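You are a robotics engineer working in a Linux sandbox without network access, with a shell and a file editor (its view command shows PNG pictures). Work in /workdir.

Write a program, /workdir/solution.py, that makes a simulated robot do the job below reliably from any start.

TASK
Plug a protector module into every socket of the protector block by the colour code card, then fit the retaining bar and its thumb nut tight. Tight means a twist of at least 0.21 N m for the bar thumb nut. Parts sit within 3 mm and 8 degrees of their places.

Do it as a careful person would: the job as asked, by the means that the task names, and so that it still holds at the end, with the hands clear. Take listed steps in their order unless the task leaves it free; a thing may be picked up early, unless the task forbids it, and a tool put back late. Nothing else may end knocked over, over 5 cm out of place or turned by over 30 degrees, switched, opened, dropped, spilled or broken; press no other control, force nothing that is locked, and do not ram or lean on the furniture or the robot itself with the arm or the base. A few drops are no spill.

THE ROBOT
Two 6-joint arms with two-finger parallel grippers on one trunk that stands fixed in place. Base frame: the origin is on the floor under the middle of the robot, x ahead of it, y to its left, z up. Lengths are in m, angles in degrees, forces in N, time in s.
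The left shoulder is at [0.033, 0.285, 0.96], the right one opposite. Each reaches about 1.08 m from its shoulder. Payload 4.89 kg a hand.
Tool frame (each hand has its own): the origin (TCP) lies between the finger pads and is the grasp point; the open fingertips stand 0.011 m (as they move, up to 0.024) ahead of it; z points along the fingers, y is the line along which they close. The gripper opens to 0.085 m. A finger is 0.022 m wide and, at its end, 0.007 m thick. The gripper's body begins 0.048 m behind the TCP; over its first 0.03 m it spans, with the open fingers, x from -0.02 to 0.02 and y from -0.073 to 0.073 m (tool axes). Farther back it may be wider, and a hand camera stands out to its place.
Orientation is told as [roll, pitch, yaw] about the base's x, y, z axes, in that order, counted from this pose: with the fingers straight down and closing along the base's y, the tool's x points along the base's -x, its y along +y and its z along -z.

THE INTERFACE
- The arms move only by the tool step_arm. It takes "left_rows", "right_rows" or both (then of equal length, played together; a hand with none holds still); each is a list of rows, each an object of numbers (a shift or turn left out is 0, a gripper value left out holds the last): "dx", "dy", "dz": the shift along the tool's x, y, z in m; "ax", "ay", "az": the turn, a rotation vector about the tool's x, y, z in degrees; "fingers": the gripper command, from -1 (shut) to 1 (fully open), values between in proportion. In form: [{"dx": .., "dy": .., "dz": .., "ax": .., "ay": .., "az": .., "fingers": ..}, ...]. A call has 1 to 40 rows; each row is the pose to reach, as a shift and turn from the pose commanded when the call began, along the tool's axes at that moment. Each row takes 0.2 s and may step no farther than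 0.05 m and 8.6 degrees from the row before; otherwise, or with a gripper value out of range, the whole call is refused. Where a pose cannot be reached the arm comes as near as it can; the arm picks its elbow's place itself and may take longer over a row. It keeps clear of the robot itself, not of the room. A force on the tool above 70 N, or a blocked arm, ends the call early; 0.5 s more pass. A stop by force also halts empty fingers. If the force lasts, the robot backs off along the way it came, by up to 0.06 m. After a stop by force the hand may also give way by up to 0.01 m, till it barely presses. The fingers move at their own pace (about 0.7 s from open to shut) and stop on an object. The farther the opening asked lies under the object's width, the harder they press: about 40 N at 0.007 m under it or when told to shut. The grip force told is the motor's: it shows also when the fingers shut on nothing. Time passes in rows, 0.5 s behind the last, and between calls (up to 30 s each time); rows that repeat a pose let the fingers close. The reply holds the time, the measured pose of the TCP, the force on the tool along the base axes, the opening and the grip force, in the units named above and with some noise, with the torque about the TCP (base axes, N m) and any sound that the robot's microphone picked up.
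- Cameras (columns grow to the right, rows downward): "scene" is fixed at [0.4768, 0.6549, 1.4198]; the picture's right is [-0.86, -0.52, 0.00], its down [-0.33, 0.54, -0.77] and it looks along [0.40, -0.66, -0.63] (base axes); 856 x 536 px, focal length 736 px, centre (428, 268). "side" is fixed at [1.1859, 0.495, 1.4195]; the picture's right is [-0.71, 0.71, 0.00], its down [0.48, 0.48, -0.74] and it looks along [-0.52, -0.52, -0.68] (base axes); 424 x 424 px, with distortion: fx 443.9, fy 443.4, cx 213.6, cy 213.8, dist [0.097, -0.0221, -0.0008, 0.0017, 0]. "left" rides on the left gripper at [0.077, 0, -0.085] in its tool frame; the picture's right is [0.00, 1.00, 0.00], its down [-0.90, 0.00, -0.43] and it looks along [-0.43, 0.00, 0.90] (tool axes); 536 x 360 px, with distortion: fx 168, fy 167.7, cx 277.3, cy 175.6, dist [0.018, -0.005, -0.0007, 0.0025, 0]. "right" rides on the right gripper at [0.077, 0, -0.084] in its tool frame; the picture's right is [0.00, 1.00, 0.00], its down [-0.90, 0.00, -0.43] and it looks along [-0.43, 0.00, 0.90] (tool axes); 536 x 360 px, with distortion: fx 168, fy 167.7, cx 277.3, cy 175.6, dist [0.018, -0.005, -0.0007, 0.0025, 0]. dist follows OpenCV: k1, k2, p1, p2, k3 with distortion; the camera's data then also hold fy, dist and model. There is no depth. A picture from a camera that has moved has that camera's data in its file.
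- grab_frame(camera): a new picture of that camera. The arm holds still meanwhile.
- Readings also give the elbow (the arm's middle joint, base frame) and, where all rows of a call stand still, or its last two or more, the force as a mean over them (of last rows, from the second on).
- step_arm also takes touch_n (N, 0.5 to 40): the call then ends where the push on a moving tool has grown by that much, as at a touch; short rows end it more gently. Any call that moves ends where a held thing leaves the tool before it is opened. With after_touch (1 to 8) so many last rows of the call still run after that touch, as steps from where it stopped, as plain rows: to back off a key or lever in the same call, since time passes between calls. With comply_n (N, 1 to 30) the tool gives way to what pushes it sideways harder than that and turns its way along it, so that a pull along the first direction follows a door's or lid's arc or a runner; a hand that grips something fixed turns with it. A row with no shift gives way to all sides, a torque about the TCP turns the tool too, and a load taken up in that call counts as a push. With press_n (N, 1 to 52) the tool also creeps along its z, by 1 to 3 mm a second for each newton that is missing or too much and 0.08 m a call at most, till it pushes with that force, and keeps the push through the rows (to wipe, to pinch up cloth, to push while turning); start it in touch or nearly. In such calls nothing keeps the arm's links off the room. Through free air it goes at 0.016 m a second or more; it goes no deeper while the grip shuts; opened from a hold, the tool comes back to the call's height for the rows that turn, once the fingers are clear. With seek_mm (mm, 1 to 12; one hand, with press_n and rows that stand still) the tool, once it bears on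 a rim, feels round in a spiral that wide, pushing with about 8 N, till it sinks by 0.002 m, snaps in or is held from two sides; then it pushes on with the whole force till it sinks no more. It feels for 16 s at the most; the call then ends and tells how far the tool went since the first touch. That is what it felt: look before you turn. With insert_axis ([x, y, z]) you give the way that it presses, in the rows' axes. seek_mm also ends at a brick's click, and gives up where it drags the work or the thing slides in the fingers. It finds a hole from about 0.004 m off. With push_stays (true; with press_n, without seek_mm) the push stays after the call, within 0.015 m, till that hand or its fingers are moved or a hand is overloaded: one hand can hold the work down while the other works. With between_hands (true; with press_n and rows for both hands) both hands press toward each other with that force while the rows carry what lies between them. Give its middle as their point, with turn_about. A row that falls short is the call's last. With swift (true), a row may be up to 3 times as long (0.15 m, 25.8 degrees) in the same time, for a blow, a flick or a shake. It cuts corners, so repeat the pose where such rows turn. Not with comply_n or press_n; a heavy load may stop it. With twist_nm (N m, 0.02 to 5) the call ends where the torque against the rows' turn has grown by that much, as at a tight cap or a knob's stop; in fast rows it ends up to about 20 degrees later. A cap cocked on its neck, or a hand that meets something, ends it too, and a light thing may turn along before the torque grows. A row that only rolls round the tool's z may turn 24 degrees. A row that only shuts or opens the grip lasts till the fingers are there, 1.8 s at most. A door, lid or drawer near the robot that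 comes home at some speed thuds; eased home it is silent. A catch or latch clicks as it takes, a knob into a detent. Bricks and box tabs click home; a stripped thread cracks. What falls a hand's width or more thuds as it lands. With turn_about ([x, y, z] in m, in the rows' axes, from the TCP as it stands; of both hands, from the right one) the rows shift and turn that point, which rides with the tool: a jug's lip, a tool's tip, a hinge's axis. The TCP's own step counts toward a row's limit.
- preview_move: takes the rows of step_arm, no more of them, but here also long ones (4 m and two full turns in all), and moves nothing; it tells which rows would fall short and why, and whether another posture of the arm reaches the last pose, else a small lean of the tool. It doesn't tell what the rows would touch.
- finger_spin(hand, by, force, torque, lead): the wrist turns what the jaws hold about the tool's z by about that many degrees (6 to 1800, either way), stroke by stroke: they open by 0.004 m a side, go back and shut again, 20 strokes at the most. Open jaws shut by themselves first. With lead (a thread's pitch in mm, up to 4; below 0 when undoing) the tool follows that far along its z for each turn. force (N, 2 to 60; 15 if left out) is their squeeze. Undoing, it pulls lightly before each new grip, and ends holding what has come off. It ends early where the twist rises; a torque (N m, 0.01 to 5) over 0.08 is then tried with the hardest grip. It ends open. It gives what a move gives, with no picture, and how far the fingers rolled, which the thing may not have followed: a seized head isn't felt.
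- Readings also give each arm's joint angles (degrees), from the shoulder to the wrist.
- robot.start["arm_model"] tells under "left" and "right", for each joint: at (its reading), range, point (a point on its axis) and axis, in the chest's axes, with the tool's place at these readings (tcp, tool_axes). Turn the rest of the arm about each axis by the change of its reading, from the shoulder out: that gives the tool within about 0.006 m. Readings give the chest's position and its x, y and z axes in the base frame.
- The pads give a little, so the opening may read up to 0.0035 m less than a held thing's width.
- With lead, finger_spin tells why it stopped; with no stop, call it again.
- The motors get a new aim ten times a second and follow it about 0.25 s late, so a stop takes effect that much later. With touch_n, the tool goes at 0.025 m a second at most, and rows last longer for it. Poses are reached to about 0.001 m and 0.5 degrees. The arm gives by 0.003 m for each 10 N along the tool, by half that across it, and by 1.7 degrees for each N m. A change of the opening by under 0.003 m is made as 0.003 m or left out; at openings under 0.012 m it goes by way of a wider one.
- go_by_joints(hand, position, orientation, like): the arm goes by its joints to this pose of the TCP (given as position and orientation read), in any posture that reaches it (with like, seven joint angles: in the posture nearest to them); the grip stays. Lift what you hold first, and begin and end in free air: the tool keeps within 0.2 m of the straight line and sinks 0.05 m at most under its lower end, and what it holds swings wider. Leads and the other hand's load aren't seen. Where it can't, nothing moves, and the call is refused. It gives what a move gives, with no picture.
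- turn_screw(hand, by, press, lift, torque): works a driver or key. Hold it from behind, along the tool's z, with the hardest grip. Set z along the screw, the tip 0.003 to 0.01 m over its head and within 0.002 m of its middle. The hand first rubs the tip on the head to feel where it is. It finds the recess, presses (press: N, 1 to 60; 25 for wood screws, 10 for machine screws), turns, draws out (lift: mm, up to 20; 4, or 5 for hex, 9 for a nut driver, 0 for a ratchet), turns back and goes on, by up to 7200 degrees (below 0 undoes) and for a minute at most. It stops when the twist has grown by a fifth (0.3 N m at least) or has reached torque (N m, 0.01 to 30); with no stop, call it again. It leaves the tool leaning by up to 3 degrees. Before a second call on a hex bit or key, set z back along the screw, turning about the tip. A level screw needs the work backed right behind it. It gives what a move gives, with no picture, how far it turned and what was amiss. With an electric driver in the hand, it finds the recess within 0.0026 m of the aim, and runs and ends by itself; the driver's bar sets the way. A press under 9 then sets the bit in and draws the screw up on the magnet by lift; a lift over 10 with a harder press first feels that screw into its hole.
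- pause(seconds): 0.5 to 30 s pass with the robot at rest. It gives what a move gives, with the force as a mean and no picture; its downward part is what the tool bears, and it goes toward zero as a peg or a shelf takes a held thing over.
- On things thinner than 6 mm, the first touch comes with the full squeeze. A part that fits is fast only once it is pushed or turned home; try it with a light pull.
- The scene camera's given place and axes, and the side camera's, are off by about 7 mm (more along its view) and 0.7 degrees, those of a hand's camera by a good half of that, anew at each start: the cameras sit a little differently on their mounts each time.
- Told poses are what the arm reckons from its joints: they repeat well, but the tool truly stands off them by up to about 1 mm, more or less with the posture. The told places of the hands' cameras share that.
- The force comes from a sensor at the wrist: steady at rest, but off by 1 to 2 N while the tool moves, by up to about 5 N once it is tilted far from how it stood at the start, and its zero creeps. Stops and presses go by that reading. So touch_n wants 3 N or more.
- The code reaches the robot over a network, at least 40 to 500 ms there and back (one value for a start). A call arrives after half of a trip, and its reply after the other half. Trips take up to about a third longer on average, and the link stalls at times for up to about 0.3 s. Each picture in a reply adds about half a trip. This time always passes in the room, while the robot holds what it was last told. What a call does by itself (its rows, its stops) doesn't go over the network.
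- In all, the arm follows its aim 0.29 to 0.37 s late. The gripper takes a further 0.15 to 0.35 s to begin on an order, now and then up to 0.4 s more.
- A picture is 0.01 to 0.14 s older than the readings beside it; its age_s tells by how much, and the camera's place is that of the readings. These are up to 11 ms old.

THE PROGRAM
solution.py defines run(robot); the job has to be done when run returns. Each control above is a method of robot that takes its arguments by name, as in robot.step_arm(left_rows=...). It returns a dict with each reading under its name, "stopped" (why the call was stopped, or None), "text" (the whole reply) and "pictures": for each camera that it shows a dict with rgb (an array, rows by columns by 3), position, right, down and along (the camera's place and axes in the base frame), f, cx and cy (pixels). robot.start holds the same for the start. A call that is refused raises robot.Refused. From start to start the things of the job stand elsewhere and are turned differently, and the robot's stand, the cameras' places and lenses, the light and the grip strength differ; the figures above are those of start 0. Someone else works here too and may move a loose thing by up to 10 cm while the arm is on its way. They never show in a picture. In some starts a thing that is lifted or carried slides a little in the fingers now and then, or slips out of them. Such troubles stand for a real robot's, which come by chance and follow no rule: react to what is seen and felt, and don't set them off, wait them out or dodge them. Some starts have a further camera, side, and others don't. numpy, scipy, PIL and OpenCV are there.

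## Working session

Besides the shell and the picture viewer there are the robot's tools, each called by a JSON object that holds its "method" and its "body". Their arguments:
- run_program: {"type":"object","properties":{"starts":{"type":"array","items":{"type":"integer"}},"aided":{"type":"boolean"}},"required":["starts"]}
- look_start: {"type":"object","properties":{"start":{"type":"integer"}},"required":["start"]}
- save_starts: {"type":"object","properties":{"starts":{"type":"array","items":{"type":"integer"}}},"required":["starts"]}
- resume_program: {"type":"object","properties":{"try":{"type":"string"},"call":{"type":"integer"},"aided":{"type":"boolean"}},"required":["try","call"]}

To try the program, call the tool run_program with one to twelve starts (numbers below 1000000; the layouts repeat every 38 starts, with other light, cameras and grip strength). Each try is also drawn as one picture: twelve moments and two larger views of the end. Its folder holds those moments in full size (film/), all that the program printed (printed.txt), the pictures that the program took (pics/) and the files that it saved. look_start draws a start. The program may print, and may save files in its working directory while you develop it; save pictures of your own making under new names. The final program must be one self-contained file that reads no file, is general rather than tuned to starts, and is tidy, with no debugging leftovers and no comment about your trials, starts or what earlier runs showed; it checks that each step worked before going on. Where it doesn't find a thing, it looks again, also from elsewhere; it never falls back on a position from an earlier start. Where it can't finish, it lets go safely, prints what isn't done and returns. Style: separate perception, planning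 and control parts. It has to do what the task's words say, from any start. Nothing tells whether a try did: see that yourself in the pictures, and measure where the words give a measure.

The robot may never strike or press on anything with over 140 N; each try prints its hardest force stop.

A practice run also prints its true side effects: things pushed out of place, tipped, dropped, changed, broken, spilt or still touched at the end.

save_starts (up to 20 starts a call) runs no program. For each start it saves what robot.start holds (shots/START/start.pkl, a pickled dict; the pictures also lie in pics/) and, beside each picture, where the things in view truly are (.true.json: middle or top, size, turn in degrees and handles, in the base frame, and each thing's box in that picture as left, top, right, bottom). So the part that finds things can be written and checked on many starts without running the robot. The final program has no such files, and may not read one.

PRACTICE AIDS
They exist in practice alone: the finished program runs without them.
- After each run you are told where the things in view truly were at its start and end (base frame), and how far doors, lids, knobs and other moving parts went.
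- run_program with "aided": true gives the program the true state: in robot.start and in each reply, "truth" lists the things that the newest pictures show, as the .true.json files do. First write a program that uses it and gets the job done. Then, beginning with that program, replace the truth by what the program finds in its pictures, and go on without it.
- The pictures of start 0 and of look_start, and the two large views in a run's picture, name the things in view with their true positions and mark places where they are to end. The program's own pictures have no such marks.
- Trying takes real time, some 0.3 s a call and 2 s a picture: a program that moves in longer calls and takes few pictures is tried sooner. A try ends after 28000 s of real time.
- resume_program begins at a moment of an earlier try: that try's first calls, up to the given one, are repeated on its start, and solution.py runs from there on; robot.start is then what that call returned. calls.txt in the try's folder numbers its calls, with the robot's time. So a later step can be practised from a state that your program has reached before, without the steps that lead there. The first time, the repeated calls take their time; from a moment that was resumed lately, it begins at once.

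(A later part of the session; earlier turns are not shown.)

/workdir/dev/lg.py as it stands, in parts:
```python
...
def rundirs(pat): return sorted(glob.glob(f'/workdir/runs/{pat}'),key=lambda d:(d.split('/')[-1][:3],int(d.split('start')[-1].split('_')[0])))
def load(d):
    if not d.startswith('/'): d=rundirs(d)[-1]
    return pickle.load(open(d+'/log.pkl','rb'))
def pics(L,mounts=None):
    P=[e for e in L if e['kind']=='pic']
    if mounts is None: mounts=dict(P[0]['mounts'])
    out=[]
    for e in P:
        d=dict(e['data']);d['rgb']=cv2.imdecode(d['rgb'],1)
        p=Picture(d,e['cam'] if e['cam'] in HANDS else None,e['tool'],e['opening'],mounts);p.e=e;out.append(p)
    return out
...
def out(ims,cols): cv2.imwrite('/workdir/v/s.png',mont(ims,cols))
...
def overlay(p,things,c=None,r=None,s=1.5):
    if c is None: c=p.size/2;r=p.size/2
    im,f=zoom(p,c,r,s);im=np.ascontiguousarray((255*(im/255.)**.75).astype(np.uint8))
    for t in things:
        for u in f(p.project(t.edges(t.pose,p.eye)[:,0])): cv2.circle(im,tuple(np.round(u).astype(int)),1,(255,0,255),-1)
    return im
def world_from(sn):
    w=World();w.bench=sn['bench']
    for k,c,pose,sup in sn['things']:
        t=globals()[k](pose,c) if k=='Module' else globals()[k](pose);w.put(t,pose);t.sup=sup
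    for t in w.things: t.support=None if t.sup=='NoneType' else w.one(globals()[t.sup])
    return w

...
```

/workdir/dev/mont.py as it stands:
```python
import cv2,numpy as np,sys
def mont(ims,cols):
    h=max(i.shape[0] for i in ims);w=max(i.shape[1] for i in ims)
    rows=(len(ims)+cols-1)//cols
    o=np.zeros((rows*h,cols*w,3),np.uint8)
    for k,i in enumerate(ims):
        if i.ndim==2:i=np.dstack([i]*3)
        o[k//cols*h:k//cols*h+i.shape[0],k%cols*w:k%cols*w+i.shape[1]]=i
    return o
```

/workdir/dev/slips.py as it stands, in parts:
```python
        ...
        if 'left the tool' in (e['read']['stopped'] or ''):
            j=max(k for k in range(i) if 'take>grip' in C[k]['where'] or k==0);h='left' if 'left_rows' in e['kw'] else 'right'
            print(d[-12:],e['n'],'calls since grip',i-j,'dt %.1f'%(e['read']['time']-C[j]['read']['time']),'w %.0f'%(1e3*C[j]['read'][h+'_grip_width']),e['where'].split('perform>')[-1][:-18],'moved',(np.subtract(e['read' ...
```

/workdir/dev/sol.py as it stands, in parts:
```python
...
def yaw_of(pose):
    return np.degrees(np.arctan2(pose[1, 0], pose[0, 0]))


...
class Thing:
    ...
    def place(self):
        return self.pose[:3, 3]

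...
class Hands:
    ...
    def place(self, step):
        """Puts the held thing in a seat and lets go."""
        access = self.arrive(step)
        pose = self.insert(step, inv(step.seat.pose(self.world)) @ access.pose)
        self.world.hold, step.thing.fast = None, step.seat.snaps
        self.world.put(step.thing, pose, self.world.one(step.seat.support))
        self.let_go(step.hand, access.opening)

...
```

```bash
cd /workdir && cat src/42_planner.py src/62_mover.py
```

```text
def leaning(toward, degrees):
    """A turn that tips the vertical toward a compass direction."""
    return turn("z", toward) @ turn("y", degrees) @ turn("z", -toward)


class Planner:
    """Finds reachable, collision-free views and paths in the world as it is known."""

    def __init__(self, start, world, mounts):
        chest = np.array(start["chest position"])
        self.arms = {hand: Kinematics(start["arm_model"][hand], chest) for hand in HANDS}
        self.world, self.mounts = world, mounts
        leans = [np.eye(4)] + [leaning(toward, degrees) for toward in range(0, 360, 30)
                               for degrees in (12, 24, 36, 46)]
        self.attitudes = np.array([lean @ turn("z", yaw) @ DOWN
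                                   for lean in leans for yaw in range(-180, 180, 15)])

    def rest(self, hand):
        """A pose in front of the hand's own shoulder, out of the other arm's way."""
        arm = self.arms[hand]
        return shift(*arm.base + arm.mirror * (0.42, -0.03, 0.03)) @ DOWN

    def view(self, hand, joints, solid, target, reach=0.2, side=UP, yaw=None):
        """The cost and tool pose of the best view of a point from about that far and side."""
        mount = self.mounts[hand]
        sights = np.array([(turn("y", -down) @ turn("x", aside))[:3, 2]
                           for down in (8, -4, 22) for aside in (0, -22, 22)])
        off_centre = np.degrees(np.arccos(np.clip(sights @ sights[0], -1, 1)))
        poses = np.repeat(self.attitudes[:, None], len(sights), 1)
        looks = np.einsum("aij,sj->asi", self.attitudes[:, :3, :3], sights)
        poses[..., :3, 3] = target - reach * looks - poses[..., :3, :3] @ mount[:3, 3]
        cost = (np.degrees(np.arccos(np.clip(-looks @ unit(side), -1, 1)))
                + 0.6 * off_centre + 0.3 * self.arms[hand].strain(poses)
                + 0.04 * np.nan_to_num(np.abs(self.arms[hand].joints(poses) - joints).max(-1)))
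        if yaw is not None:
            facing = np.degrees(np.arctan2(-poses[..., 1, 0], -poses[..., 0, 0]))
            cost += 0.4 * np.abs((facing - yaw + 180) % 360 - 180)
        cost, poses = cost.ravel(), poses.reshape(-1, 4, 4)
        obstacles = self.world.obstacles(LOW_CLUTTER)
        for k in np.argsort(cost)[:np.isfinite(cost).sum()]:
            pose = self.clear_of(poses[k], solid, TALL_CLUTTER)
            if np.isfinite(self.arms[hand].strain(pose)) and solid.at(pose).gap(obstacles) > 8 * MM:
                return cost[k], pose
        return np.inf, None

    def clear_of(self, pose, solid, floor, least=0.0):
        """The pose raised, by some height at least, till a solid passes over clutter."""
        return raised(pose, max(least, self.world.bench + floor + 0.01 - solid.at(pose).bottom()))

    def hover(self, tool, solid):
        """Where a hand waits straight over a pose."""
        return self.clear_of(tool, solid, LOW_CLUTTER, 0.05)

    def peek(self, hand, tool, solid):
        """A pose as high as the hover, from which the fingers do not hide their goal."""
        hover = self.hover(tool, solid)
        backed = tool @ shift(z=distance(tool, hover) / tool[2, 2])
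        return backed if tool[2, 0] > 0.1 and np.isfinite(self.arms[hand].strain(backed)) else hover

    def path(self, hand, start, goal, solid, others):
        """The lowest clear way between two poses: up, across and down."""
        floor = TALL_CLUTTER if self.world.missing else LOW_CLUTTER
        obstacles = self.world.obstacles(floor) + others
        start = self.over(hand, start, self.clear_of(start, solid, floor - 3 * MM)[2, 3])
        needed = min(8 * MM, *(solid.at(end).gap(obstacles) - 2 * MM for end in (start, goal)))
        top = max(start[2, 3], goal[2, 3])
        for height in (0, *top + np.array([0, 0.015, 0.03, 0.05, 0.075, 0.1, 0.14])):
            corners = [start, self.over(hand, start, height), self.over(hand, goal, height), goal]
            legs = [self.sweep(hand, *leg) for leg in itertools.pairwise(corners)]
            way = sum(legs, [start])
            if all(legs) and all(solid.at(pose).gap(obstacles, 0.01) >= needed for pose in way):
                return way
        raise Trouble(f"the {hand} hand has no clear way")

    def over(self, hand, pose, height):
        """The pose lifted to a height, drawn in toward the shoulder if the reach asks for it."""
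        if height <= pose[2, 3]:
            return pose
        arm, pose = self.arms[hand], raised(pose, height - pose[2, 3])
        for _ in range(12):
            if np.isfinite(arm.strain(pose)):
                break
            pose = raised(pose, 8 * MM, unit((arm.base - pose[:3, 3]) * (1, 1, 0)))
        return pose

    def sweep(self, hand, start, goal):
        """Close-set poses along the straight line in the joints; none if out of reach."""
        arm = self.arms[hand]
        if distance(start, goal) < 0.02 and angle(start, goal) < 3:
            return [goal]
        first, last = arm.joints([start, goal], reserve=0)
        if np.isnan(first + last).any():
            return []
        count = int(max(distance(start, goal) / 0.01, np.abs(last - first).max() / 4)) + 1
        return [arm.pose(first + (last - first) * k / count) for k in range(1, count)] + [goal]


class Mover:
    """Takes the hands from pose to pose, and minds what they hold."""

    def __init__(self, rig, planner):
        self.rig, self.planner, self.world = rig, planner, planner.world

    def load(self, hand):
        hold = self.world.hold
        return hold.thing.solid.at(inv(hold.grasp.tool)) if hold and hold.hand == hand else Boxes()

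    def solid(self, hand, opening=None):
        return hand_solid(round(opening or self.rig.opening(hand), 3)) + self.load(hand)

    def travel(self, hand, goal, opening=None, alone=True):
        """Goes to a pose by a clear way. Unless they are to meet, the other hand makes room."""
        other = OTHER[hand]
        if alone:
            self.park(other)
        path = self.planner.path(hand, self.rig.pose(hand), goal, self.solid(hand, opening),
                                 self.solid(other).at(self.rig.pose(other)))
        if distance(self.rig.pose(hand), path[0]) > 0.02 and opening is not None:
            self.glide(hand, path[:1])
        self.glide(hand, path, opening=opening)

    def glide(self, hand, path, speed=0.22, opening=None):
        stopped = self.rig.follow(hand, path, speed, opening)
        self.check_hold()
        if stopped or distance(self.rig.pose(hand), path[-1]) > 8 * MM:
            raise Trouble(f"the {hand} hand did not get through ({stopped or 'it fell short'})")

    def feel(self, hand, goal, **how):
        touched = self.rig.feel(hand, goal, **how)
        self.check_hold()
        return touched

    def withdraw(self, hand, way=UP, length=0.045):
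        self.glide(hand, [raised(self.rig.pose(hand), length, way)], speed=0.07)

    def park(self, hand):
        if distance(self.rig.pose(hand), self.planner.rest(hand)) > 0.02:
            self.travel(hand, self.planner.rest(hand), alone=False)

    def check_hold(self):
        """Keeps track of the held thing, and notices if it has left the fingers."""
        hold = self.world.hold
        if not hold:
            return
        hold.thing.pose = self.rig.pose(hold.hand) @ inv(hold.grasp.tool)
        if ("left the tool" in (self.rig.reading["stopped"] or "")
                or self.rig.opening(hold.hand) < hold.grasp.width - 3.5 * MM):
            self.world.hold = None
            self.world.lose(hold.thing)
            self.rig.grip(hold.hand, hold.grasp.width + 6 * MM)
            raise Trouble(f"the {hold.thing.name} slipped out of the {hold.hand} hand")


class Lookout:
    """Moves the hand cameras about to find things and to keep the world up to date."""

    def __init__(self, mover):
        self.mover, self.rig = mover, mover.rig
        self.planner, self.world = mover.planner, mover.world

    def picture(self, hand):
        picture = self.rig.picture(hand)
        picture.load = self.mover.load(hand).grown(2 * MM).at(picture.tool)
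        return picture

    def view(self, point, hands=HANDS, opening=FULLY_OPEN, **how):
        """A picture of a point by the best placed hand, in a list; empty if none gets there."""
        if self.world.hold:
            hands, opening = [self.world.hold.hand], None
        views = []
        for hand in hands:
            cost, pose = self.planner.view(hand, self.rig.joints(hand),
                                           self.mover.solid(hand, opening), point, **how)
            if pose is not None:
                views.append((cost + 50 * distance(pose, self.rig.pose(hand)), hand, pose))
        if not views:
            return []
        _, hand, pose = min(views)
        self.mover.travel(hand, pose, opening)
        return [self.picture(hand)]

    def circle(self, point, count=5, reach=0.17):
        """Pictures of a point from all round."""
        return sum((self.view(point, reach=reach, side=leaning(bearing, 35)[:3, 2])
                    for bearing in 180 + np.arange(count) * 360 / count), [])

    def sight_block(self, hand, guesses):
        """Looks at guessed poses of the block, then all over the bench, till it is in mid view."""
        height, told = self.world.bench + BLOCK_HEIGHT, self.rig.told_mounts[hand]
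        for guess in [*guesses, *(shift(x, y, height) for x in (0.8, 0.6) for y in (0.2, -0.1))]:
            for lean in (0, -0.3, 0.3):
                pictures = self.view(guess[:3, 3], [hand], side=(lean, 0, 1), yaw=0)
                if not pictures:
                    break
                mount_from_fingers(pictures, told)
                _, pose = find_block(pictures[0], shift(*guess[:3, 3]), 0.6)
                if len(socket_marks(pictures[0], pose, 3 * MM)) >= 3:
                    if distance(pose, guess) < 0.04:
                        return pose, pictures
                    guess = pose
        raise Trouble("the protector block was not found")

    def study_block(self, hand, guesses):
        """Measures the block and the hand's camera mount from several sides."""
        told, outward = self.rig.told_mounts[hand], self.planner.arms[hand].mirror
        for _ in range(4):
            pose, pictures = self.sight_block(hand, guesses)
            for opening, side, yaw in ((0.04, (0, -0.2, 1), 95), (0.025, (-0.7, 0, 1), 0),
                                       (FULLY_OPEN, (0, 0.4, 1), -95)):
                pictures += self.view(pose[:3, 3], [hand], opening, side=outward * side,
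                                      yaw=outward[1] * yaw)
            mount_from_fingers(pictures, told)
            pose, sound = calibrate(pictures, told, pose)
            if len(sound) >= 3 and pictures[-1] in sound:
                return pose, sound
            guesses = [pose]
        raise Trouble("the protector block could not be measured")

    def read(self, thing, face, pictures, hands=HANDS):
        """What is printed on a thing's face; more pictures are taken till that is clear."""
        for yaw in (0, 90, -90, 45, -45, 135, -135):
            if reading := thing.read(pictures):
                return reading
            side = turn("z", yaw / 4)[:3, :3] @ face[:3, 2] + UP - 0.3 * X
            pictures = pictures + self.view(face[:3, 3], hands, side=side, yaw=yaw)
        raise Trouble(f"the {thing.name} could not be read")

    def search(self):
        """Looks for each missing thing, and gives up on those that it cannot find."""
        world = self.world
        while world.missing:
            thing = world.missing[0]
            self.seek(thing)
            if thing in world.missing:
                world.forget(thing)
                world.absent.append(thing)

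    def seek(self, thing):
        """Looks in widening rings about where a thing was, till it is found."""
        world, pictures, studied = self.world, [], []
        middle = np.r_[thing.place[:2], world.bench + 0.02]
        points = [middle + radius * turn("z", 360 * k / count)[:3, 1]
                  for radius, count in ((0.08, 4), (0.19, 6), (0.32, 8)) for k in range(count)]
        for point in points[:4] + [point for point in points[4:] if world.inset(point) > -0.2]:
            picture = self.view(point, reach=0.21)
            pictures += picture
            if picture and len(pictures) >= 4:
                focus = middle if len(pictures) == 4 else point
                pictures.sort(key=lambda picture: norm(picture.eye - focus))
                if isinstance(thing, (Module, Nut)) and len(studied) < 8:
                    self.study(thing, pictures[:4], focus, studied)
                world.recognise(pictures[:4], focus)
                if thing in world.missing and thing.support:
                    world.accept(thing, world.best_fit(thing, pictures[:4], [thing.pose]),
                                 thing.support)
            if thing not in world.missing:
                return

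    def study(self, thing, pictures, focus, studied):
        """Has a close look from all round at the likeliest lumps of a small thing's colour."""
        world = self.world
        spots = [spot for spot in world.volume(thing, pictures, focus, 0.36, 4 * MM).spots()
                 if world.inset(spot) > -0.15 and all(norm(spot - old) > 0.02 for old in studied)]
        spots.sort(key=lambda spot: norm(spot - thing.place)
                   - world.make_out(thing, pictures, spot, count=5).score)
        for spot in spots[:2]:
            studied.append(spot)
            if close_ups := self.circle(spot):
                found = world.make_out(thing, close_ups, spot)
                note("studied", thing, found, len(spots))
                if world.accept(thing, found, world.under(found.pose)):
                    return

    def confirm(self, thing, picture):
        """Measures a thing afresh from close by, and notices if it has gone from its place."""
        for part in filter(None, (thing.support, thing)):
            near, wide = (functools.partial(self.world.best_fit, part, [picture], [part.pose],
                                            reach * MM, degrees)
                          for reach, degrees in ((4, 4), (12, 12)))
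            found = near()
            if found.score < part.sure:
                found = max(found, wide())
            note("confirm", part, found)
            if found.score < part.sure - 0.1:
                self.world.lose(part)
                raise Trouble(f"the {part.name} is not where it was")
            self.world.move(part, found.pose)

    def inspect(self, things):
        """Looks at the block from two sides, and notices if one of the things is not seated."""
        world, block = self.world, self.world.one(Block)
        pictures = sum((self.view(apply(block.pose, (side * 0.04, 0, 0.03)), reach=0.16,
                                  side=UP - 0.4 * X + 0.5 * side * block.pose[:3, 0])
                        for side in (-1, 1)), [])
        for picture in pictures:
            self.confirm(block, picture)
        for thing in things:
            found = world.free_fit(thing, pictures, thing.pose)
            note("inspected", thing, found, round(thing.offset(found.pose) / MM, 1))
            if (found.score < thing.sure - 0.05 or thing.offset(found.pose) > 7 * MM
                    or found.pose[2, 3] > thing.place[2] + 2.5 * MM):
                world.lose(thing)
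                raise Trouble(f"the {thing.name} does not look seated")

    def confirm_hold(self, picture, felt=False):
        """Measures how the held thing has slid between the pads; tells whether that is plain.

        One picture tells little along its line of sight, so the thing is taken to have slid
        across that line, or more nearly on a level if its height has just been felt.
        """
        hold, bare, tool = self.world.hold, copy.copy(picture), picture.tool
        bare.load, pads = Boxes(), apply(tool, (0, 0, fingertip(hold.grasp.width)))
        slide = np.cross(unit(pads - picture.eye) - felt * UP, tool[:3, 1])
        plane = shift(*pads) @ frame(slide, tool[:3, 1])
        moves = shift(y=6 * MM), turn("z", 6), shift(x=(0.3 if felt else 1) * MM), turn("x", 0.5)
        found = self.world.fit(hold.thing, [bare], [(plane, motion_of(move)) for move in moves])
        note("held", hold.thing, found)
        plain = found.score > hold.thing.sure - 0.1
        if plain:
            hold.thing.pose, hold.grasp.tool = found.pose, inv(found.pose) @ tool
        return plain
```

```bash
cd /workdir && cat src/64_hands.py src/60_control.py
```

```text
class Hands:
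    """Picks things up, hands them over, puts them in their seats and turns the nut."""

    PUSH = 28  # newtons, to snap a module home
    TIGHT = 0.3  # newton metres, to be safely over what the nut needs
    # Where a seat is tried, in mm from where it is seen: a honeycomb, longest along the pads.
    NUDGES = sorted(
        ((0.65 * x, 1.1 * y) for x in range(-6, 7) for y in range(-2, 3) if (x + y) % 2 == 0),
        key=lambda nudge: np.hypot(nudge[0], 1.6 * nudge[1]))[:17]

    def __init__(self, lookout, router):
        self.lookout, self.router, self.mover = lookout, router, lookout.mover
        self.rig, self.planner, self.world = lookout.rig, lookout.planner, lookout.world

    def perform(self, step):
        """Does a step. One that fails is made dearer for the router."""
        try:
            if step.seat:
                self.place(step)
            elif self.world.hold:
                self.hand_over(step)
            else:
                self.pick(step)
        except Trouble:
            self.router.failures[step.kind] += 1
            raise

    def approach(self, step):
        """The access for a step as things stand, the tool's goal, and the solid that goes there."""
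        pose = step.seat.pose(self.world) if step.seat else step.thing.pose
        access = self.router.access(step, pose, self.rig.joints(step.hand))
        if access.pose is None:
            raise Trouble(f"the {step.hand} hand has no room for the {step.thing.name}")
        return (access, access.pose @ step.grasp.tool,
                self.mover.solid(step.hand, None if step.seat else access.opening))

    def arrive(self, step):
        """Brings a hand over the step's goal, as that is seen from there."""
        hand, seat = step.hand, step.seat
        access, tool, solid = self.approach(step)
        self.mover.travel(hand, self.planner.peek(hand, tool, solid),
                          None if seat else access.opening)
        picture = self.lookout.picture(hand)
        self.lookout.confirm(self.world.one(seat.support) if seat else step.thing, picture)
        if seat and seat.depth:
            self.lookout.confirm_hold(picture)
        access, tool, solid = self.approach(step)
        hover, now = self.planner.hover(tool, solid), self.rig.pose(hand)
        if distance(now, hover) > 3 * MM or angle(now, hover) > 3:
            self.mover.travel(hand, hover)
        if not seat and abs(self.rig.opening(hand) - access.opening) > 2.5 * MM:
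            self.rig.grip(hand, access.opening)
        return access

    def close_in(self, step, pose):
        """Feels its way from the hover to a grasp on a thing at that pose."""
        hand, grasp, rig = step.hand, step.grasp, self.rig
        tool, up = pose @ grasp.tool, pose[:3, :3] @ grasp.up
        tips = apply(tool, (0, 0, fingertip(grasp.width)))
        stops = (30, 6) if up[2] < 0.98 else (6,)
        if not any(self.mover.feel(hand, raised(tool, stop * MM, up)) for stop in stops):
            if grasp.lands and rig.opening(hand) > grasp.width + 8 * MM:
                rig.grip(hand, grasp.width + 5.5 * MM)
            opening = rig.opening(hand)
            self.mover.feel(hand, raised(rig.aimed(hand, tool, tips), -4 * MM * grasp.lands, up),
                            force=3.5, speed=0.012)
            if rig.opening(hand) > opening + 1.5 * MM:  # the tips have slid past what they met
                rig.grip(hand, rig.opening(hand) + 3 * MM)
                self.mover.withdraw(hand, up, 2 * MM)
        short = (rig.pose(hand) - tool)[:3, 3] @ up
        note("closed in", step.thing, round(short / MM, 1))
        if short > (6 if self.world.hold else 3) * MM:
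            raise Trouble(f"the {hand} fingers met something on their way to the {step.thing.name}")
        return raised(pose, short * grasp.lands, up)

    def take(self, step, pose):
        """Grasps a thing at that pose; gives the step with the grasp as it turned out."""
        grasp = step.grasp
        miss = inv(self.close_in(step, pose) @ grasp.tool) @ self.rig.pose(step.hand)
        width = self.rig.grip(step.hand, grasp.width - grasp.squeeze)
        note("took", step.thing, round((width - grasp.width) / MM, 1))
        if abs(width - grasp.width) > 3 * MM:
            raise Trouble(f"the {step.hand} hand missed the {step.thing.name}")
        tool = grasp.tool @ shift(x=miss[0, 3], z=miss[2, 3])
        return replace(step, grasp=replace(grasp, tool=tool))

    def pick(self, step):
        """Grasps a thing and lifts it."""
        access = self.arrive(step)
        try:
            self.world.lift(self.take(step, access.pose))
        except Trouble:
            self.world.lose(step.thing)
            self.let_go(step.hand, access.opening)
            raise
        self.mover.withdraw(step.hand)
        if (isinstance(step.thing, Bar)
                and not self.lookout.confirm_hold(self.lookout.picture(step.hand))):
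            self.set_down()
            raise Trouble(f"the {step.thing.name} hung askew in the fingers")

    def let_go(self, hand, opening, way=UP):
        self.rig.grip(hand, opening)
        self.mover.withdraw(hand, way)

    def hand_over(self, step):
        """Takes the held thing out of the other hand."""
        given = self.world.hold
        meeting = self.router.meeting(given, step)
        self.mover.travel(given.hand, meeting.giver)
        pose = self.rig.pose(given.hand) @ inv(meeting.giver) @ meeting.pose
        ready = pose @ raised(step.grasp.tool, 0.045, step.grasp.up)
        self.mover.travel(step.hand, ready, meeting.opening, alone=False)
        try:
            self.world.hold = self.take(step, pose)
        except Trouble:
            self.let_go(step.hand, meeting.opening, pose[:3, :3] @ step.grasp.up)
            raise
        self.let_go(given.hand, given.grasp.width + 12 * MM,
                    (meeting.giver @ inv(given.grasp.tool))[:3, :3] @ given.grasp.up)

    def place(self, step):
        """Puts the held thing in a seat and lets go."""
        access = self.arrive(step)
        pose = self.insert(step, inv(step.seat.pose(self.world)) @ access.pose)
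        self.world.hold, step.thing.fast = None, step.seat.snaps
        self.world.put(step.thing, pose, self.world.one(step.seat.support))
        self.let_go(step.hand, access.opening)

    def insert(self, step, flip):
        """Lowers the held thing into its seat. Where it meets the rim, it looks and tries anew.

        Beside a shallow seat the rim is touched first, to tell by how much the thing sinks.
        """
        hand, seat, grasp = step.hand, step.seat, step.grasp
        gauges = 0 < seat.depth < 7 * MM
        for count, nudge in enumerate([(0, 3 * gauges), *self.NUDGES]):
            pose = seat.pose(self.world) @ flip
            short = self.lower(step, pose @ shift(*np.multiply(nudge, MM)))
            note("sunk", step.thing, round(short / MM, 1), self.rig.sounds.strip(), nudge)
            if (count or not gauges) and self.is_home(step, pose, short):
                return pose
            if not seat.depth:
                self.set_down()
                raise Trouble(f"the {step.thing.name} touched down early")
            if short > seat.depth + 5 * MM:
                break
            if not count and short > seat.depth - 4 * MM:
                grasp.tool = raised(grasp.tool, short - seat.depth)
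            self.mover.withdraw(hand, length=seat.depth + 6 * MM)
            if count % 6 == 0:
                picture = self.lookout.picture(hand)
                self.lookout.confirm(self.world.one(seat.support), picture)
                self.lookout.confirm_hold(picture, felt=True)
        grasp.exact = False
        self.mover.withdraw(hand)
        raise Trouble(f"the {step.thing.name} did not go into its place")

    def is_home(self, step, pose, short):
        """Whether the held thing is in its seat. The bar may tip up in the fingers unfelt."""
        if step.seat.snaps:
            return "snap" in self.rig.sounds
        if step.seat is BAR_SEAT and short < 4 * MM:
            self.lookout.confirm_hold(self.lookout.picture(step.hand))
            return angle(step.thing.pose, pose) < 1.5
        return short < (min(step.seat.depth / 2, 4 * MM) or 6 * MM)

    def lower(self, step, pose):
        """Pushes the held thing down to a pose; gives the height by which it stays short.

        The arm gives under the push, more along the tool than across it, and aims past by that.
        """
        hand, seat, tool = step.hand, step.seat, pose @ step.grasp.tool
        self.rig.sounds = ""
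        if not self.mover.feel(hand, raised(tool, seat.depth + 6 * MM)):
            goal = self.rig.aimed(hand, tool, pose[:3, 3])
            force, past = (self.PUSH, 12 * MM) if seat.snaps else (4, 5 * MM)
            beyond = raised(goal, -past, goal[:3, :3] @ ((0.5, 0.5, 1) * goal[2, :3]))
            self.mover.feel(hand, beyond, force=force, speed=0.011,
                            then=[beyond, beyond, goal, goal])
        return step.thing.pose[2, 3] - pose[2, 3]

    def shove(self, shove):
        """Slides a thing along with shut fingers; it then has to be looked for anew."""
        hand = shove.hand
        self.mover.travel(hand, self.planner.hover(shove.start, hand_solid(0)), opening=0)
        self.mover.feel(hand, shove.start)
        if distance(self.rig.pose(hand), shove.start) < 3 * MM:
            self.mover.feel(hand, shove.end, force=10, then=[shove.end])
            self.world.move(shove.thing, shove.pose)
            self.mover.withdraw(hand, unit((shove.start - shove.end)[:3, 3]), 4 * MM)
        self.world.lose(shove.thing)
        self.mover.withdraw(hand)

    def tighten(self, step):
        """Runs the nut down its stud till the twist is reached twice in a row."""
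        nut, stops = step.thing, ["", ""]
        self.close_in(step, self.arrive(step).pose)
        rise = self.rig.pose(step.hand)[2, 3] - nut.place[2]
        for _ in range(6):
            left = self.rig.pose(step.hand)[2, 3] - rise - NUT_HOME.pose(self.world)[2, 3]
            degrees = float(np.clip(360 * (left + 1.2 * MM) / THREAD_PITCH, 60, 900))
            stops.append(self.rig.call("finger_spin", hand=step.hand, by=degrees,
                                       lead=THREAD_PITCH / MM, torque=self.TIGHT) or "")
            note("spun", step.thing, stops[-1], self.rig.reading.get("fingers rolled"), self.rig.pose(step.hand)[2, 3])
            nut.fast = all("torque asked" in stop for stop in stops[-2:])
            if nut.fast:
                break
        nut.pose = NUT_HOME.pose(self.world)
        self.mover.withdraw(step.hand)

    def set_down(self, tool=None):
        """Lowers the held thing, here or over a pose, till it rests on something, and lets go."""
        hold = self.world.hold
        if tool is not None:
            self.mover.travel(hold.hand, self.planner.hover(tool, self.mover.solid(hold.hand)))
        self.world.hold = None
        self.rig.feel(hold.hand, raised(self.rig.pose(hold.hand),
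                                        self.world.bench - hold.thing.shape().bottom()))
        self.world.lose(hold.thing)
        self.let_go(hold.hand, hold.grasp.width + 6 * MM)


# ======================================================================================
# Control
# ======================================================================================

class Rig:
    """The robot's calls in terms of poses. Every move counts from the measured pose."""

    ROW_TIME, MOST_ROWS = 0.2, 40

    def __init__(self, robot):
        self.robot, self.reading = robot, robot.start
        self.sounds = ""
        self.told_mounts = {
            hand: inv(self.pose(hand)) @ Picture(robot.start["pictures"][hand]).told
            for hand in HANDS}
        self.mounts = dict(self.told_mounts)

    def call(self, control, **arguments):
        """Makes a call and keeps its readings and sounds; tells why it stopped, if it did."""
        try:
            self.reading = getattr(self.robot, control)(**arguments)
        except self.robot.Refused as refusal:
            raise Trouble(f"the robot refused a move ({refusal})") from refusal
        self.sounds += f" {self.reading.get('heard', '')}"
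        return self.reading["stopped"]

    def pose(self, hand):
        roll, pitch, yaw = self.reading[f"{hand}_orientation"]
        return (level(*self.reading[f"{hand}_position"], yaw)
                @ turn("y", pitch) @ turn("x", roll) @ DOWN)

    def joints(self, hand):
        return np.delete(self.reading[f"{hand}_joint angles"], 2)

    def opening(self, hand):
        return float(np.clip(self.reading[f"{hand}_grip_width"], 0, FULLY_OPEN))

    def picture(self, hand):
        data = self.robot.grab_frame(camera=hand)["pictures"][hand]
        return Picture(data, hand, self.pose(hand), self.opening(hand), self.mounts)

    def play(self, hand, poses, opening=None, **options):
        """Sends one row for each pose; tells why the arm stopped early, if it did."""
        origin = self.pose(hand)
        for first in range(0, len(poses), self.MOST_ROWS):
            batch, rows = poses[first:first + self.MOST_ROWS], []
            for pose in batch:
                step = motion_of(inv(origin) @ pose)
                values = map(float, np.r_[step[:3], np.degrees(step[3:])])
                rows.append(dict(zip(("dx", "dy", "dz", "ax", "ay", "az"), values)))
                if opening is not None:
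                    rows[-1]["fingers"] = float(np.clip(2 * opening / FULLY_OPEN - 1, -1, 1))
            stopped = self.call("step_arm", **{f"{hand}_rows": rows}, **options)
            if stopped:
                return stopped
            origin = batch[-1]
        return None

    def follow(self, hand, path, speed, opening=None):
        """Moves through the poses of a path, starting and ending softly."""
        path = [self.pose(hand), *path]
        marks = np.cumsum([0] + [max(distance(a, b) / (speed * self.ROW_TIME), angle(a, b) / 8.2,
                                     1e-6) for a, b in zip(path, path[1:])])
        steps = np.r_[0.5, np.ones(max(0, int(np.ceil(marks[-1] - 1.25)))), 0.55, 0.2, 0]
        poses = []
        for mark in np.cumsum(steps) / steps.sum() * marks[-1]:
            k = min(np.searchsorted(marks, mark), len(path) - 1)
            poses.append(between(path[k - 1], path[k],
                                 (mark - marks[k - 1]) / (marks[k] - marks[k - 1])))
        return self.play(hand, poses, opening)

    def feel(self, hand, goal, force=4, speed=0.024, then=()):
        """Moves straight to a pose; tells whether it touched something on the way."""
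        start = self.pose(hand)
        rows = max(distance(start, goal) / (speed * self.ROW_TIME), angle(start, goal) / 4)
        poses = [between(start, goal, share) for share in np.linspace(0, 1, int(rows) + 2)[1:]]
        return bool(self.play(hand, [*poses, *then], touch_n=force))

    def aimed(self, hand, tool, point):
        """A pose that meets a point as the given one does, but with the hand turned as it is.

        The arm ignores very small turns, so the last stretch to a goal is a pure shift.
        """
        pose = self.pose(hand)
        return shift(*point - apply(pose @ inv(tool), point)) @ pose

    def grip(self, hand, opening):
        """Sends the fingers to an opening; gives the opening at which they stop."""
        self.play(hand, [self.pose(hand)], opening)
        return self.opening(hand)
```

```bash
cd /workdir/dev && cat > drops.py <<'EOF'
from lg import *
# for every slip: where held thing was and where it lay afterwards by truth
for d in rundirs(sys.argv[1]):
    try: L=load(d)
    except Exception: continue
    for i,e in enumerate(L):
        if e['kind']=='call' and 'left the tool' in (e['read']['stopped'] or '') and 'check_hold' not in e['where']:
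            before=[p for p in L[:i] if p['kind']=='pic'][-6:];after=[p for p in L[i:] if p['kind']=='pic'][:4]
            if not before[-1]['truth']: continue
            allb={t['name']:t for p in [p for p in L[:i] if p['kind']=='pic'] for t in p['truth']}
            A={t['name']:t for p in after for t in p['truth']}
            h='left' if 'left_rows' in e['kw'] else 'right'
            print(d[-11:],e['n'],h[0],np.array(e['read'][h+'_position']),[(n[-12:],np.round(t['centre'],3).tolist(),t['yaw'],t['tilt']) for n,t in A.items() if n in allb and norm(np.subtract(t['centre'],allb[n]['centre']))>.01])
EOF
python drops.py '02*'; python drops.py '01[4-79]*'
```

```text
/020_start1 191 r [ 0.763 -0.244  0.835] []
/020_start1 306 r [ 0.766 -0.244  0.834] [('ector module', [0.757, -0.237, 0.77], 145.0, 90)]
/020_start1 361 r [ 0.802 -0.08   0.851] [('etaining bar', [0.867, -0.021, 0.743], -89.0, 180), ('ur code card', [0.919, 0.067, 0.79], -84.0, 0)]
/020_start1 410 r [ 0.812 -0.015  0.872] [('ar thumb nut', [0.834, -0.095, 0.754], 170.0, 90)]
/020_start6 85 l [0.882 0.173 0.878] []
/020_start6 343 l [0.889 0.204 0.869] []
/020_start6 464 r [ 0.841 -0.012  0.868] []
020_start13 150 r [0.825 0.107 0.866] []
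020_start13 202 r [ 0.814 -0.143  0.838] []
020_start13 371 r [ 0.912 -0.106  0.846] [('etaining bar', [0.939, -0.066, 0.749], -75.0, 2)]
020_start19 75 l [0.902 0.248 0.865] []
020_start19 133 l [0.868 0.077 0.842] []
020_start19 273 l [0.9   0.153 0.867] []
020_start19 416 r [ 0.851 -0.03   0.847] [('ar thumb nut', [0.871, -0.053, 0.767], 67.0, 37)]
020_start19 459 r [ 0.849 -0.129  0.839] [('etaining bar', [0.971, -0.004, 0.743], -101.0, 0)]
020_start22 75 r [ 0.755 -0.003  0.865] []
020_start22 288 r [ 0.711 -0.269  0.848] []
020_start22 415 r [ 0.732 -0.059  0.881] [('etaining bar', [0.791, -0.034, 0.765], -95.0, 32)]
020_start22 431 r [ 0.792 -0.147  0.836] []
020_start22 462 r [ 0.722 -0.259  0.839] [('etaining bar', [0.768, -0.163, 0.765], -94.0, 1)]
020_start22 502 r [0.739 0.026 0.878] [('ar thumb nut', [0.808, -0.07, 0.752], -112.0, 180)]
020_start26 159 l [0.904 0.252 0.868] []
020_start26 201 r [ 0.859 -0.043  0.848] [('ar thumb nut', [0.885, -0.078, 0.772], 37.0, 0)]
020_start26 318 r [ 0.854 -0.006  0.85 ] [('ector module', [0.335, -0.279, 0.008], -147.0, 90)]
020_start29 48 l [0.753 0.332 0.865] []
020_start29 148 l [0.762 0.177 0.866] []
020_start29 231 l [0.752 0.246 0.867] []
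020_start29 420 l [0.723 0.141 0.866] []
020_start29 606 l [0.803 0.271 0.855] [('etaining bar', [0.819, 0.097, 0.743], -86.0, 0), ('ur code card', [0.878, 0.267, 0.79], -77.0, 0)]
020_start29 655 l [0.731 0.255 0.883] [('ar thumb nut', [0.739, 0.239, 0.804], -74.0, 0)]
020_start33 193 r [ 0.861 -0.189  0.837] []
020_start33 231 l [0.902 0.157 0.866] []
020_start33 271 r [ 0.862 -0.19   0.836] []
020_start33 456 r [ 0.914 -0.089  0.853] [('etaining bar', [0.975, -0.043, 0.745], -86.0, 178), ('ur code card', [1.016, 0.117, 0.79], -86.0, 0)]
015_start10 193 l [0.813 0.19  0.865] []
015_start13 445 r [ 0.809 -0.214  0.775] []
015_start18 161 l [0.808 0.06  0.868] []
015_start18 357 r [ 0.827 -0.264  0.82 ] [('ar thumb nut', [0.814, -0.243, 0.752], 164.0, 0)]
015_start32 516 r [ 0.928 -0.131  0.813] []
016_start11 336 r [ 0.972 -0.288  0.812] []
016_start22 86 r [0.75  0.106 0.865] [('ector module', [0.752, 0.104, 0.788], -90.0, 0)]
016_start35 380 r [ 0.706 -0.023  0.882] [('etaining bar', [0.655, -0.134, 0.003], 128.0, 0)]
016_start82 257 r [0.871 0.013 0.857] []
017_start81 64 r [0.852 0.023 0.85 ] []
017_start97 134 l [0.923 0.29  0.867] []
17_start102 365 l [0.923 0.115 0.831] []
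17_start111 36 l [0.863 0.277 0.867] []
```

```bash
cd /workdir/dev && cat > b1.py <<'EOF'
from lg import *
ims=[]
for r in ('020_start13','020_start33'):
    L=load(r);P=pics(L);p=P[-1];w=world_from(p.e['world']);print(r,[(t.name,t.place.round(3),round(yaw_of(t.pose))) for t in w.things if not isinstance(t,Module)],p.e['world']['missing'])
    print([(t['name'],t['centre'],t['yaw'],t['tilt']) for t in p.e['truth'] if 'protector module' not in t['name']])
    for q in P[-4:-1]: ims.append(overlay(q,[],s=1.2))
out(ims,3)
EOF
python b1.py; grep -A12 "INJECT ret" ../runs/020_start13/out.txt | cut -c1-170;  grep -A12 "INJECT ret" ../runs/020_start33/out.txt | cut -c1-170; cat ../src/15_parts.py
```

```text
020_start13 [('protector block', array([0.833, 0.154, 0.764]), -90), ('colour code card', array([0.951, 0.166, 0.74 ]), -91), ('module holder', array([ 0.833, -0.1  ,  0.76 ]), -90), ('thumb nut', array([ 0.862, -0.246,  0.74 ]), 0), ("bar's rest", array([ 0.964, -0.131,  0.75 ]), -91)] [('Bar', 'hole', array([[-0.005,  1.   , -0.   ,  0.913],
       [-1.   , -0.005,  0.   ,  0.011],
       [ 0.   ,  0.   ,  1.   ,  0.828],
       [ 0.   ,  0.   ,  0.   ,  1.   ]]), 'NoneType')]
INJECT retaining bar end [0.91 0.01 0.83]
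   #371 rm>place>arrive>travel>glide>follow>play the held thing left the tool {}
Trying again: the retaining bar slipped out of the right hand.
 #410 t967 route None
 #446 t1073 route None
 #482 t1184 route None
Not done: fitting the retaining bar, tightening the thumb nut (Impasse: not found or out of reach: retaining bar).
   #482 t1184 traceback Traceback (most recent call last):
  File "solution.py", line 2474, in do
    self.persist(stage)
    ~~~~~~~~~~~~^^^^^^^
  File "solution.py", line 2490, in persist
    return stage()
INJECT retaining bar end [0.92 0.02 0.84]
   #456 rm>place>arrive>travel>glide>follow>play the held thing left the tool {}
Trying again: the retaining bar slipped out of the right hand.
 #465 t1111 route None
 #473 t1129 route None
 #481 t1145 route None
Not done: fitting the retaining bar, tightening the thumb nut (Impasse: not found or out of reach: retaining bar).
   #481 t1145 traceback Traceback (most recent call last):
  File "solution.py", line 2474, in do
    self.persist(stage)
    ~~~~~~~~~~~~^^^^^^^
  File "solution.py", line 2490, in persist
    return stage()
# ---- The parts, each in its own frame ----

BENCH_HEIGHT = 0.74  # nominal; measured again together with the block
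LOW_CLUTTER = 62 * MM  # how high small things may stand on the part of the bench that was seen
TALL_CLUTTER = 110 * MM  # the same for the rest of it

# Block: the origin is the middle of its top face, x runs along the rows of sockets.
BLOCK_HEIGHT = 24 * MM
BLOCK_FACE = (214 * MM, 106 * MM)
SOCKETS = [shift((column - 2.5) * 34 * MM, row * 19 * MM)
           for row in (1, -1) for column in range(6)]
POST_PITCH = 116 * MM
POSTS = [shift(k * POST_PITCH) for k in (-1, 0, 1)]
BLOCK_POSTS = union((box(11, 11, (-20, 21)) + box(5, 5, (21, top))).at(post)
                    for post, top in zip(POSTS, (32, 36, 32)))
BLOCK = box(250, 120, (-24, -20)) + box(214, 106, (-20, 0)) + BLOCK_POSTS

# Card: the origin is on the bench under the middle of its leaning face.
CARD_FACE = shift(z=51 * MM) @ turn("x", 55)
CARD_SIZE = (220 * MM, 120 * MM)
CARD = box(220, 120, (-3, 0)).at(CARD_FACE) + box(220, (0, 36), (0, 48))

# Module: the origin is between the pins, under the body; z points to the handle.
MODULE_CASE = box(20, 16, (0, 20)) + box(18, 7, (20, 38))
MODULE_PINS = pair(box((3.4, 5.6), 4, (-9, 0)))
MODULE = MODULE_CASE + MODULE_PINS
ON_FACE = shift(z=8 * MM) @ turn("x", -90) @ shift(z=-16 * MM)
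ON_EDGE = raised(ON_FACE, 2 * MM) @ turn("z", 90)
ON_PINS = shift(z=9 * MM)

# Holder: the origin is the middle of its top face.
HOLDER_HEIGHT = 20 * MM
HOLDER = box(170, 124, (-20, 0))
POCKETS = [shift((column - 1.5) * 42 * MM, row * 42 * MM, -6 * MM)
           for row in (1, 0, -1) for column in range(4)]

# Bar: the origin is the middle of its underside. It waits on a wooden rest.
BAR = box(250, 28, (0, 6))
BAR_TOP = shift(z=6 * MM)
REST_HEIGHT = 10 * MM
REST = pair(box((68, 86), 40, (-10, 4))) + box(150, 14, (-10, 0))

# Thumb nut: the origin is the middle of its foot.
NUT = drum(14, (0, 14)) + drum(26.6, (14, 25))
NUT_TOP = shift(z=25 * MM)
ON_FOOT = np.eye(4)
ON_HEAD = NUT_TOP @ turn("x", 180)
ON_RIM = shift(z=13.6 * MM) @ turn("x", -90) @ shift(z=-19.5 * MM)

# The tool frame when the fingers point straight down.
DOWN = turn("y", 180)
FULLY_OPEN = 0.085


def fingertip(opening):
    """How far the fingertips stand ahead of the TCP; they swing on a parallel linkage."""
    return 0.05715 * np.sqrt(1 - (opening / 0.1143 - 0.096) ** 2) - 0.0328


@functools.lru_cache
def finger_solid(opening):
    inner, tip = opening / 2 / MM, fingertip(opening) / MM
    return pair(box(22, (inner, inner + 7.5), (tip - 38, tip))
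                + box(22, (inner, inner + 13.3), (tip - 38, tip - 5.7)))


@functools.lru_cache
def palm_solid(opening):
    """The gripper's body and the linkage that carries the fingers."""
    inner, tip = opening / 2 / MM, fingertip(opening) / MM
    knuckle = box(28, (inner, inner + 31), (tip - 52, tip - 33))
    link = box(39, (-7, 32), (-4, 60)).at(
        shift(0, 13 * MM, -79 * MM) @ turn("x", -np.degrees(np.arcsin(opening / 0.1143 - 0.096))))
    crank = box(22, (20, 70), (-88, -47))
    return pair(knuckle + link + crank) + box(76, 86, (-150, -72))


@functools.lru_cache
def hand_solid(opening):
    """The whole hand; all but the fingers is made larger, to keep it well clear."""
    camera = box((40, 106), 36, (-128, -75))
    wrist = box((-62, -30), 40, (-135, -72)) + box(86, 86, (-300, -150))
    return finger_solid(opening) + (palm_solid(opening) + camera + wrist).grown(3 * MM)

Traceback (most recent call last):
  File "/workdir/dev/b1.py", line 5, in <module>
    print([(t['name'],t['centre'],t['yaw'],t['tilt']) for t in p.e['truth'] if 'protector module' not in t['name']])
                                  ~^^^^^^^
KeyError: 'yaw'
```

```bash
cd /workdir/dev && sed -i "s/t\['yaw'\],t\['tilt'\]/t.get('yaw'),t.get('tilt')/; s/,p.e\['world'\]\['missing'\]//; s/t\['centre'\]/t.get('centre')/" b1.py && python b1.py
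```

```text
020_start13 [('protector block', array([0.833, 0.154, 0.764]), -90), ('colour code card', array([0.951, 0.166, 0.74 ]), -91), ('module holder', array([ 0.833, -0.1  ,  0.76 ]), -90), ('thumb nut', array([ 0.862, -0.246,  0.74 ]), 0), ("bar's rest", array([ 0.964, -0.131,  0.75 ]), -91)]
[('protector block', [0.833, 0.155, 0.77], -90.0, 0), ('retaining bar', [0.939, -0.066, 0.749], -75.0, 2), ('bar thumb nut', [0.863, -0.244, 0.752], -30.0, 0), ('connector cap', [1.051, 0.268, 0.75], None, None)]
020_start33 [('protector block', array([0.883, 0.105, 0.764]), -90), ('colour code card', array([1.001, 0.116, 0.74 ]), -91), ('module holder', array([ 0.883, -0.149,  0.76 ]), -90), ('thumb nut', array([ 0.887, -0.287,  0.74 ]), 0), ("bar's rest", array([ 0.993, -0.165,  0.75 ]), 75)]
[('protector block', [0.883, 0.105, 0.77], -90.0, 0), ('retaining bar', [0.975, -0.043, 0.745], -86.0, 178), ('bar thumb nut', [0.888, -0.288, 0.752], 143.0, 0), ('bar rest', [0.995, -0.166, 0.745], -104.0, 0)]
```

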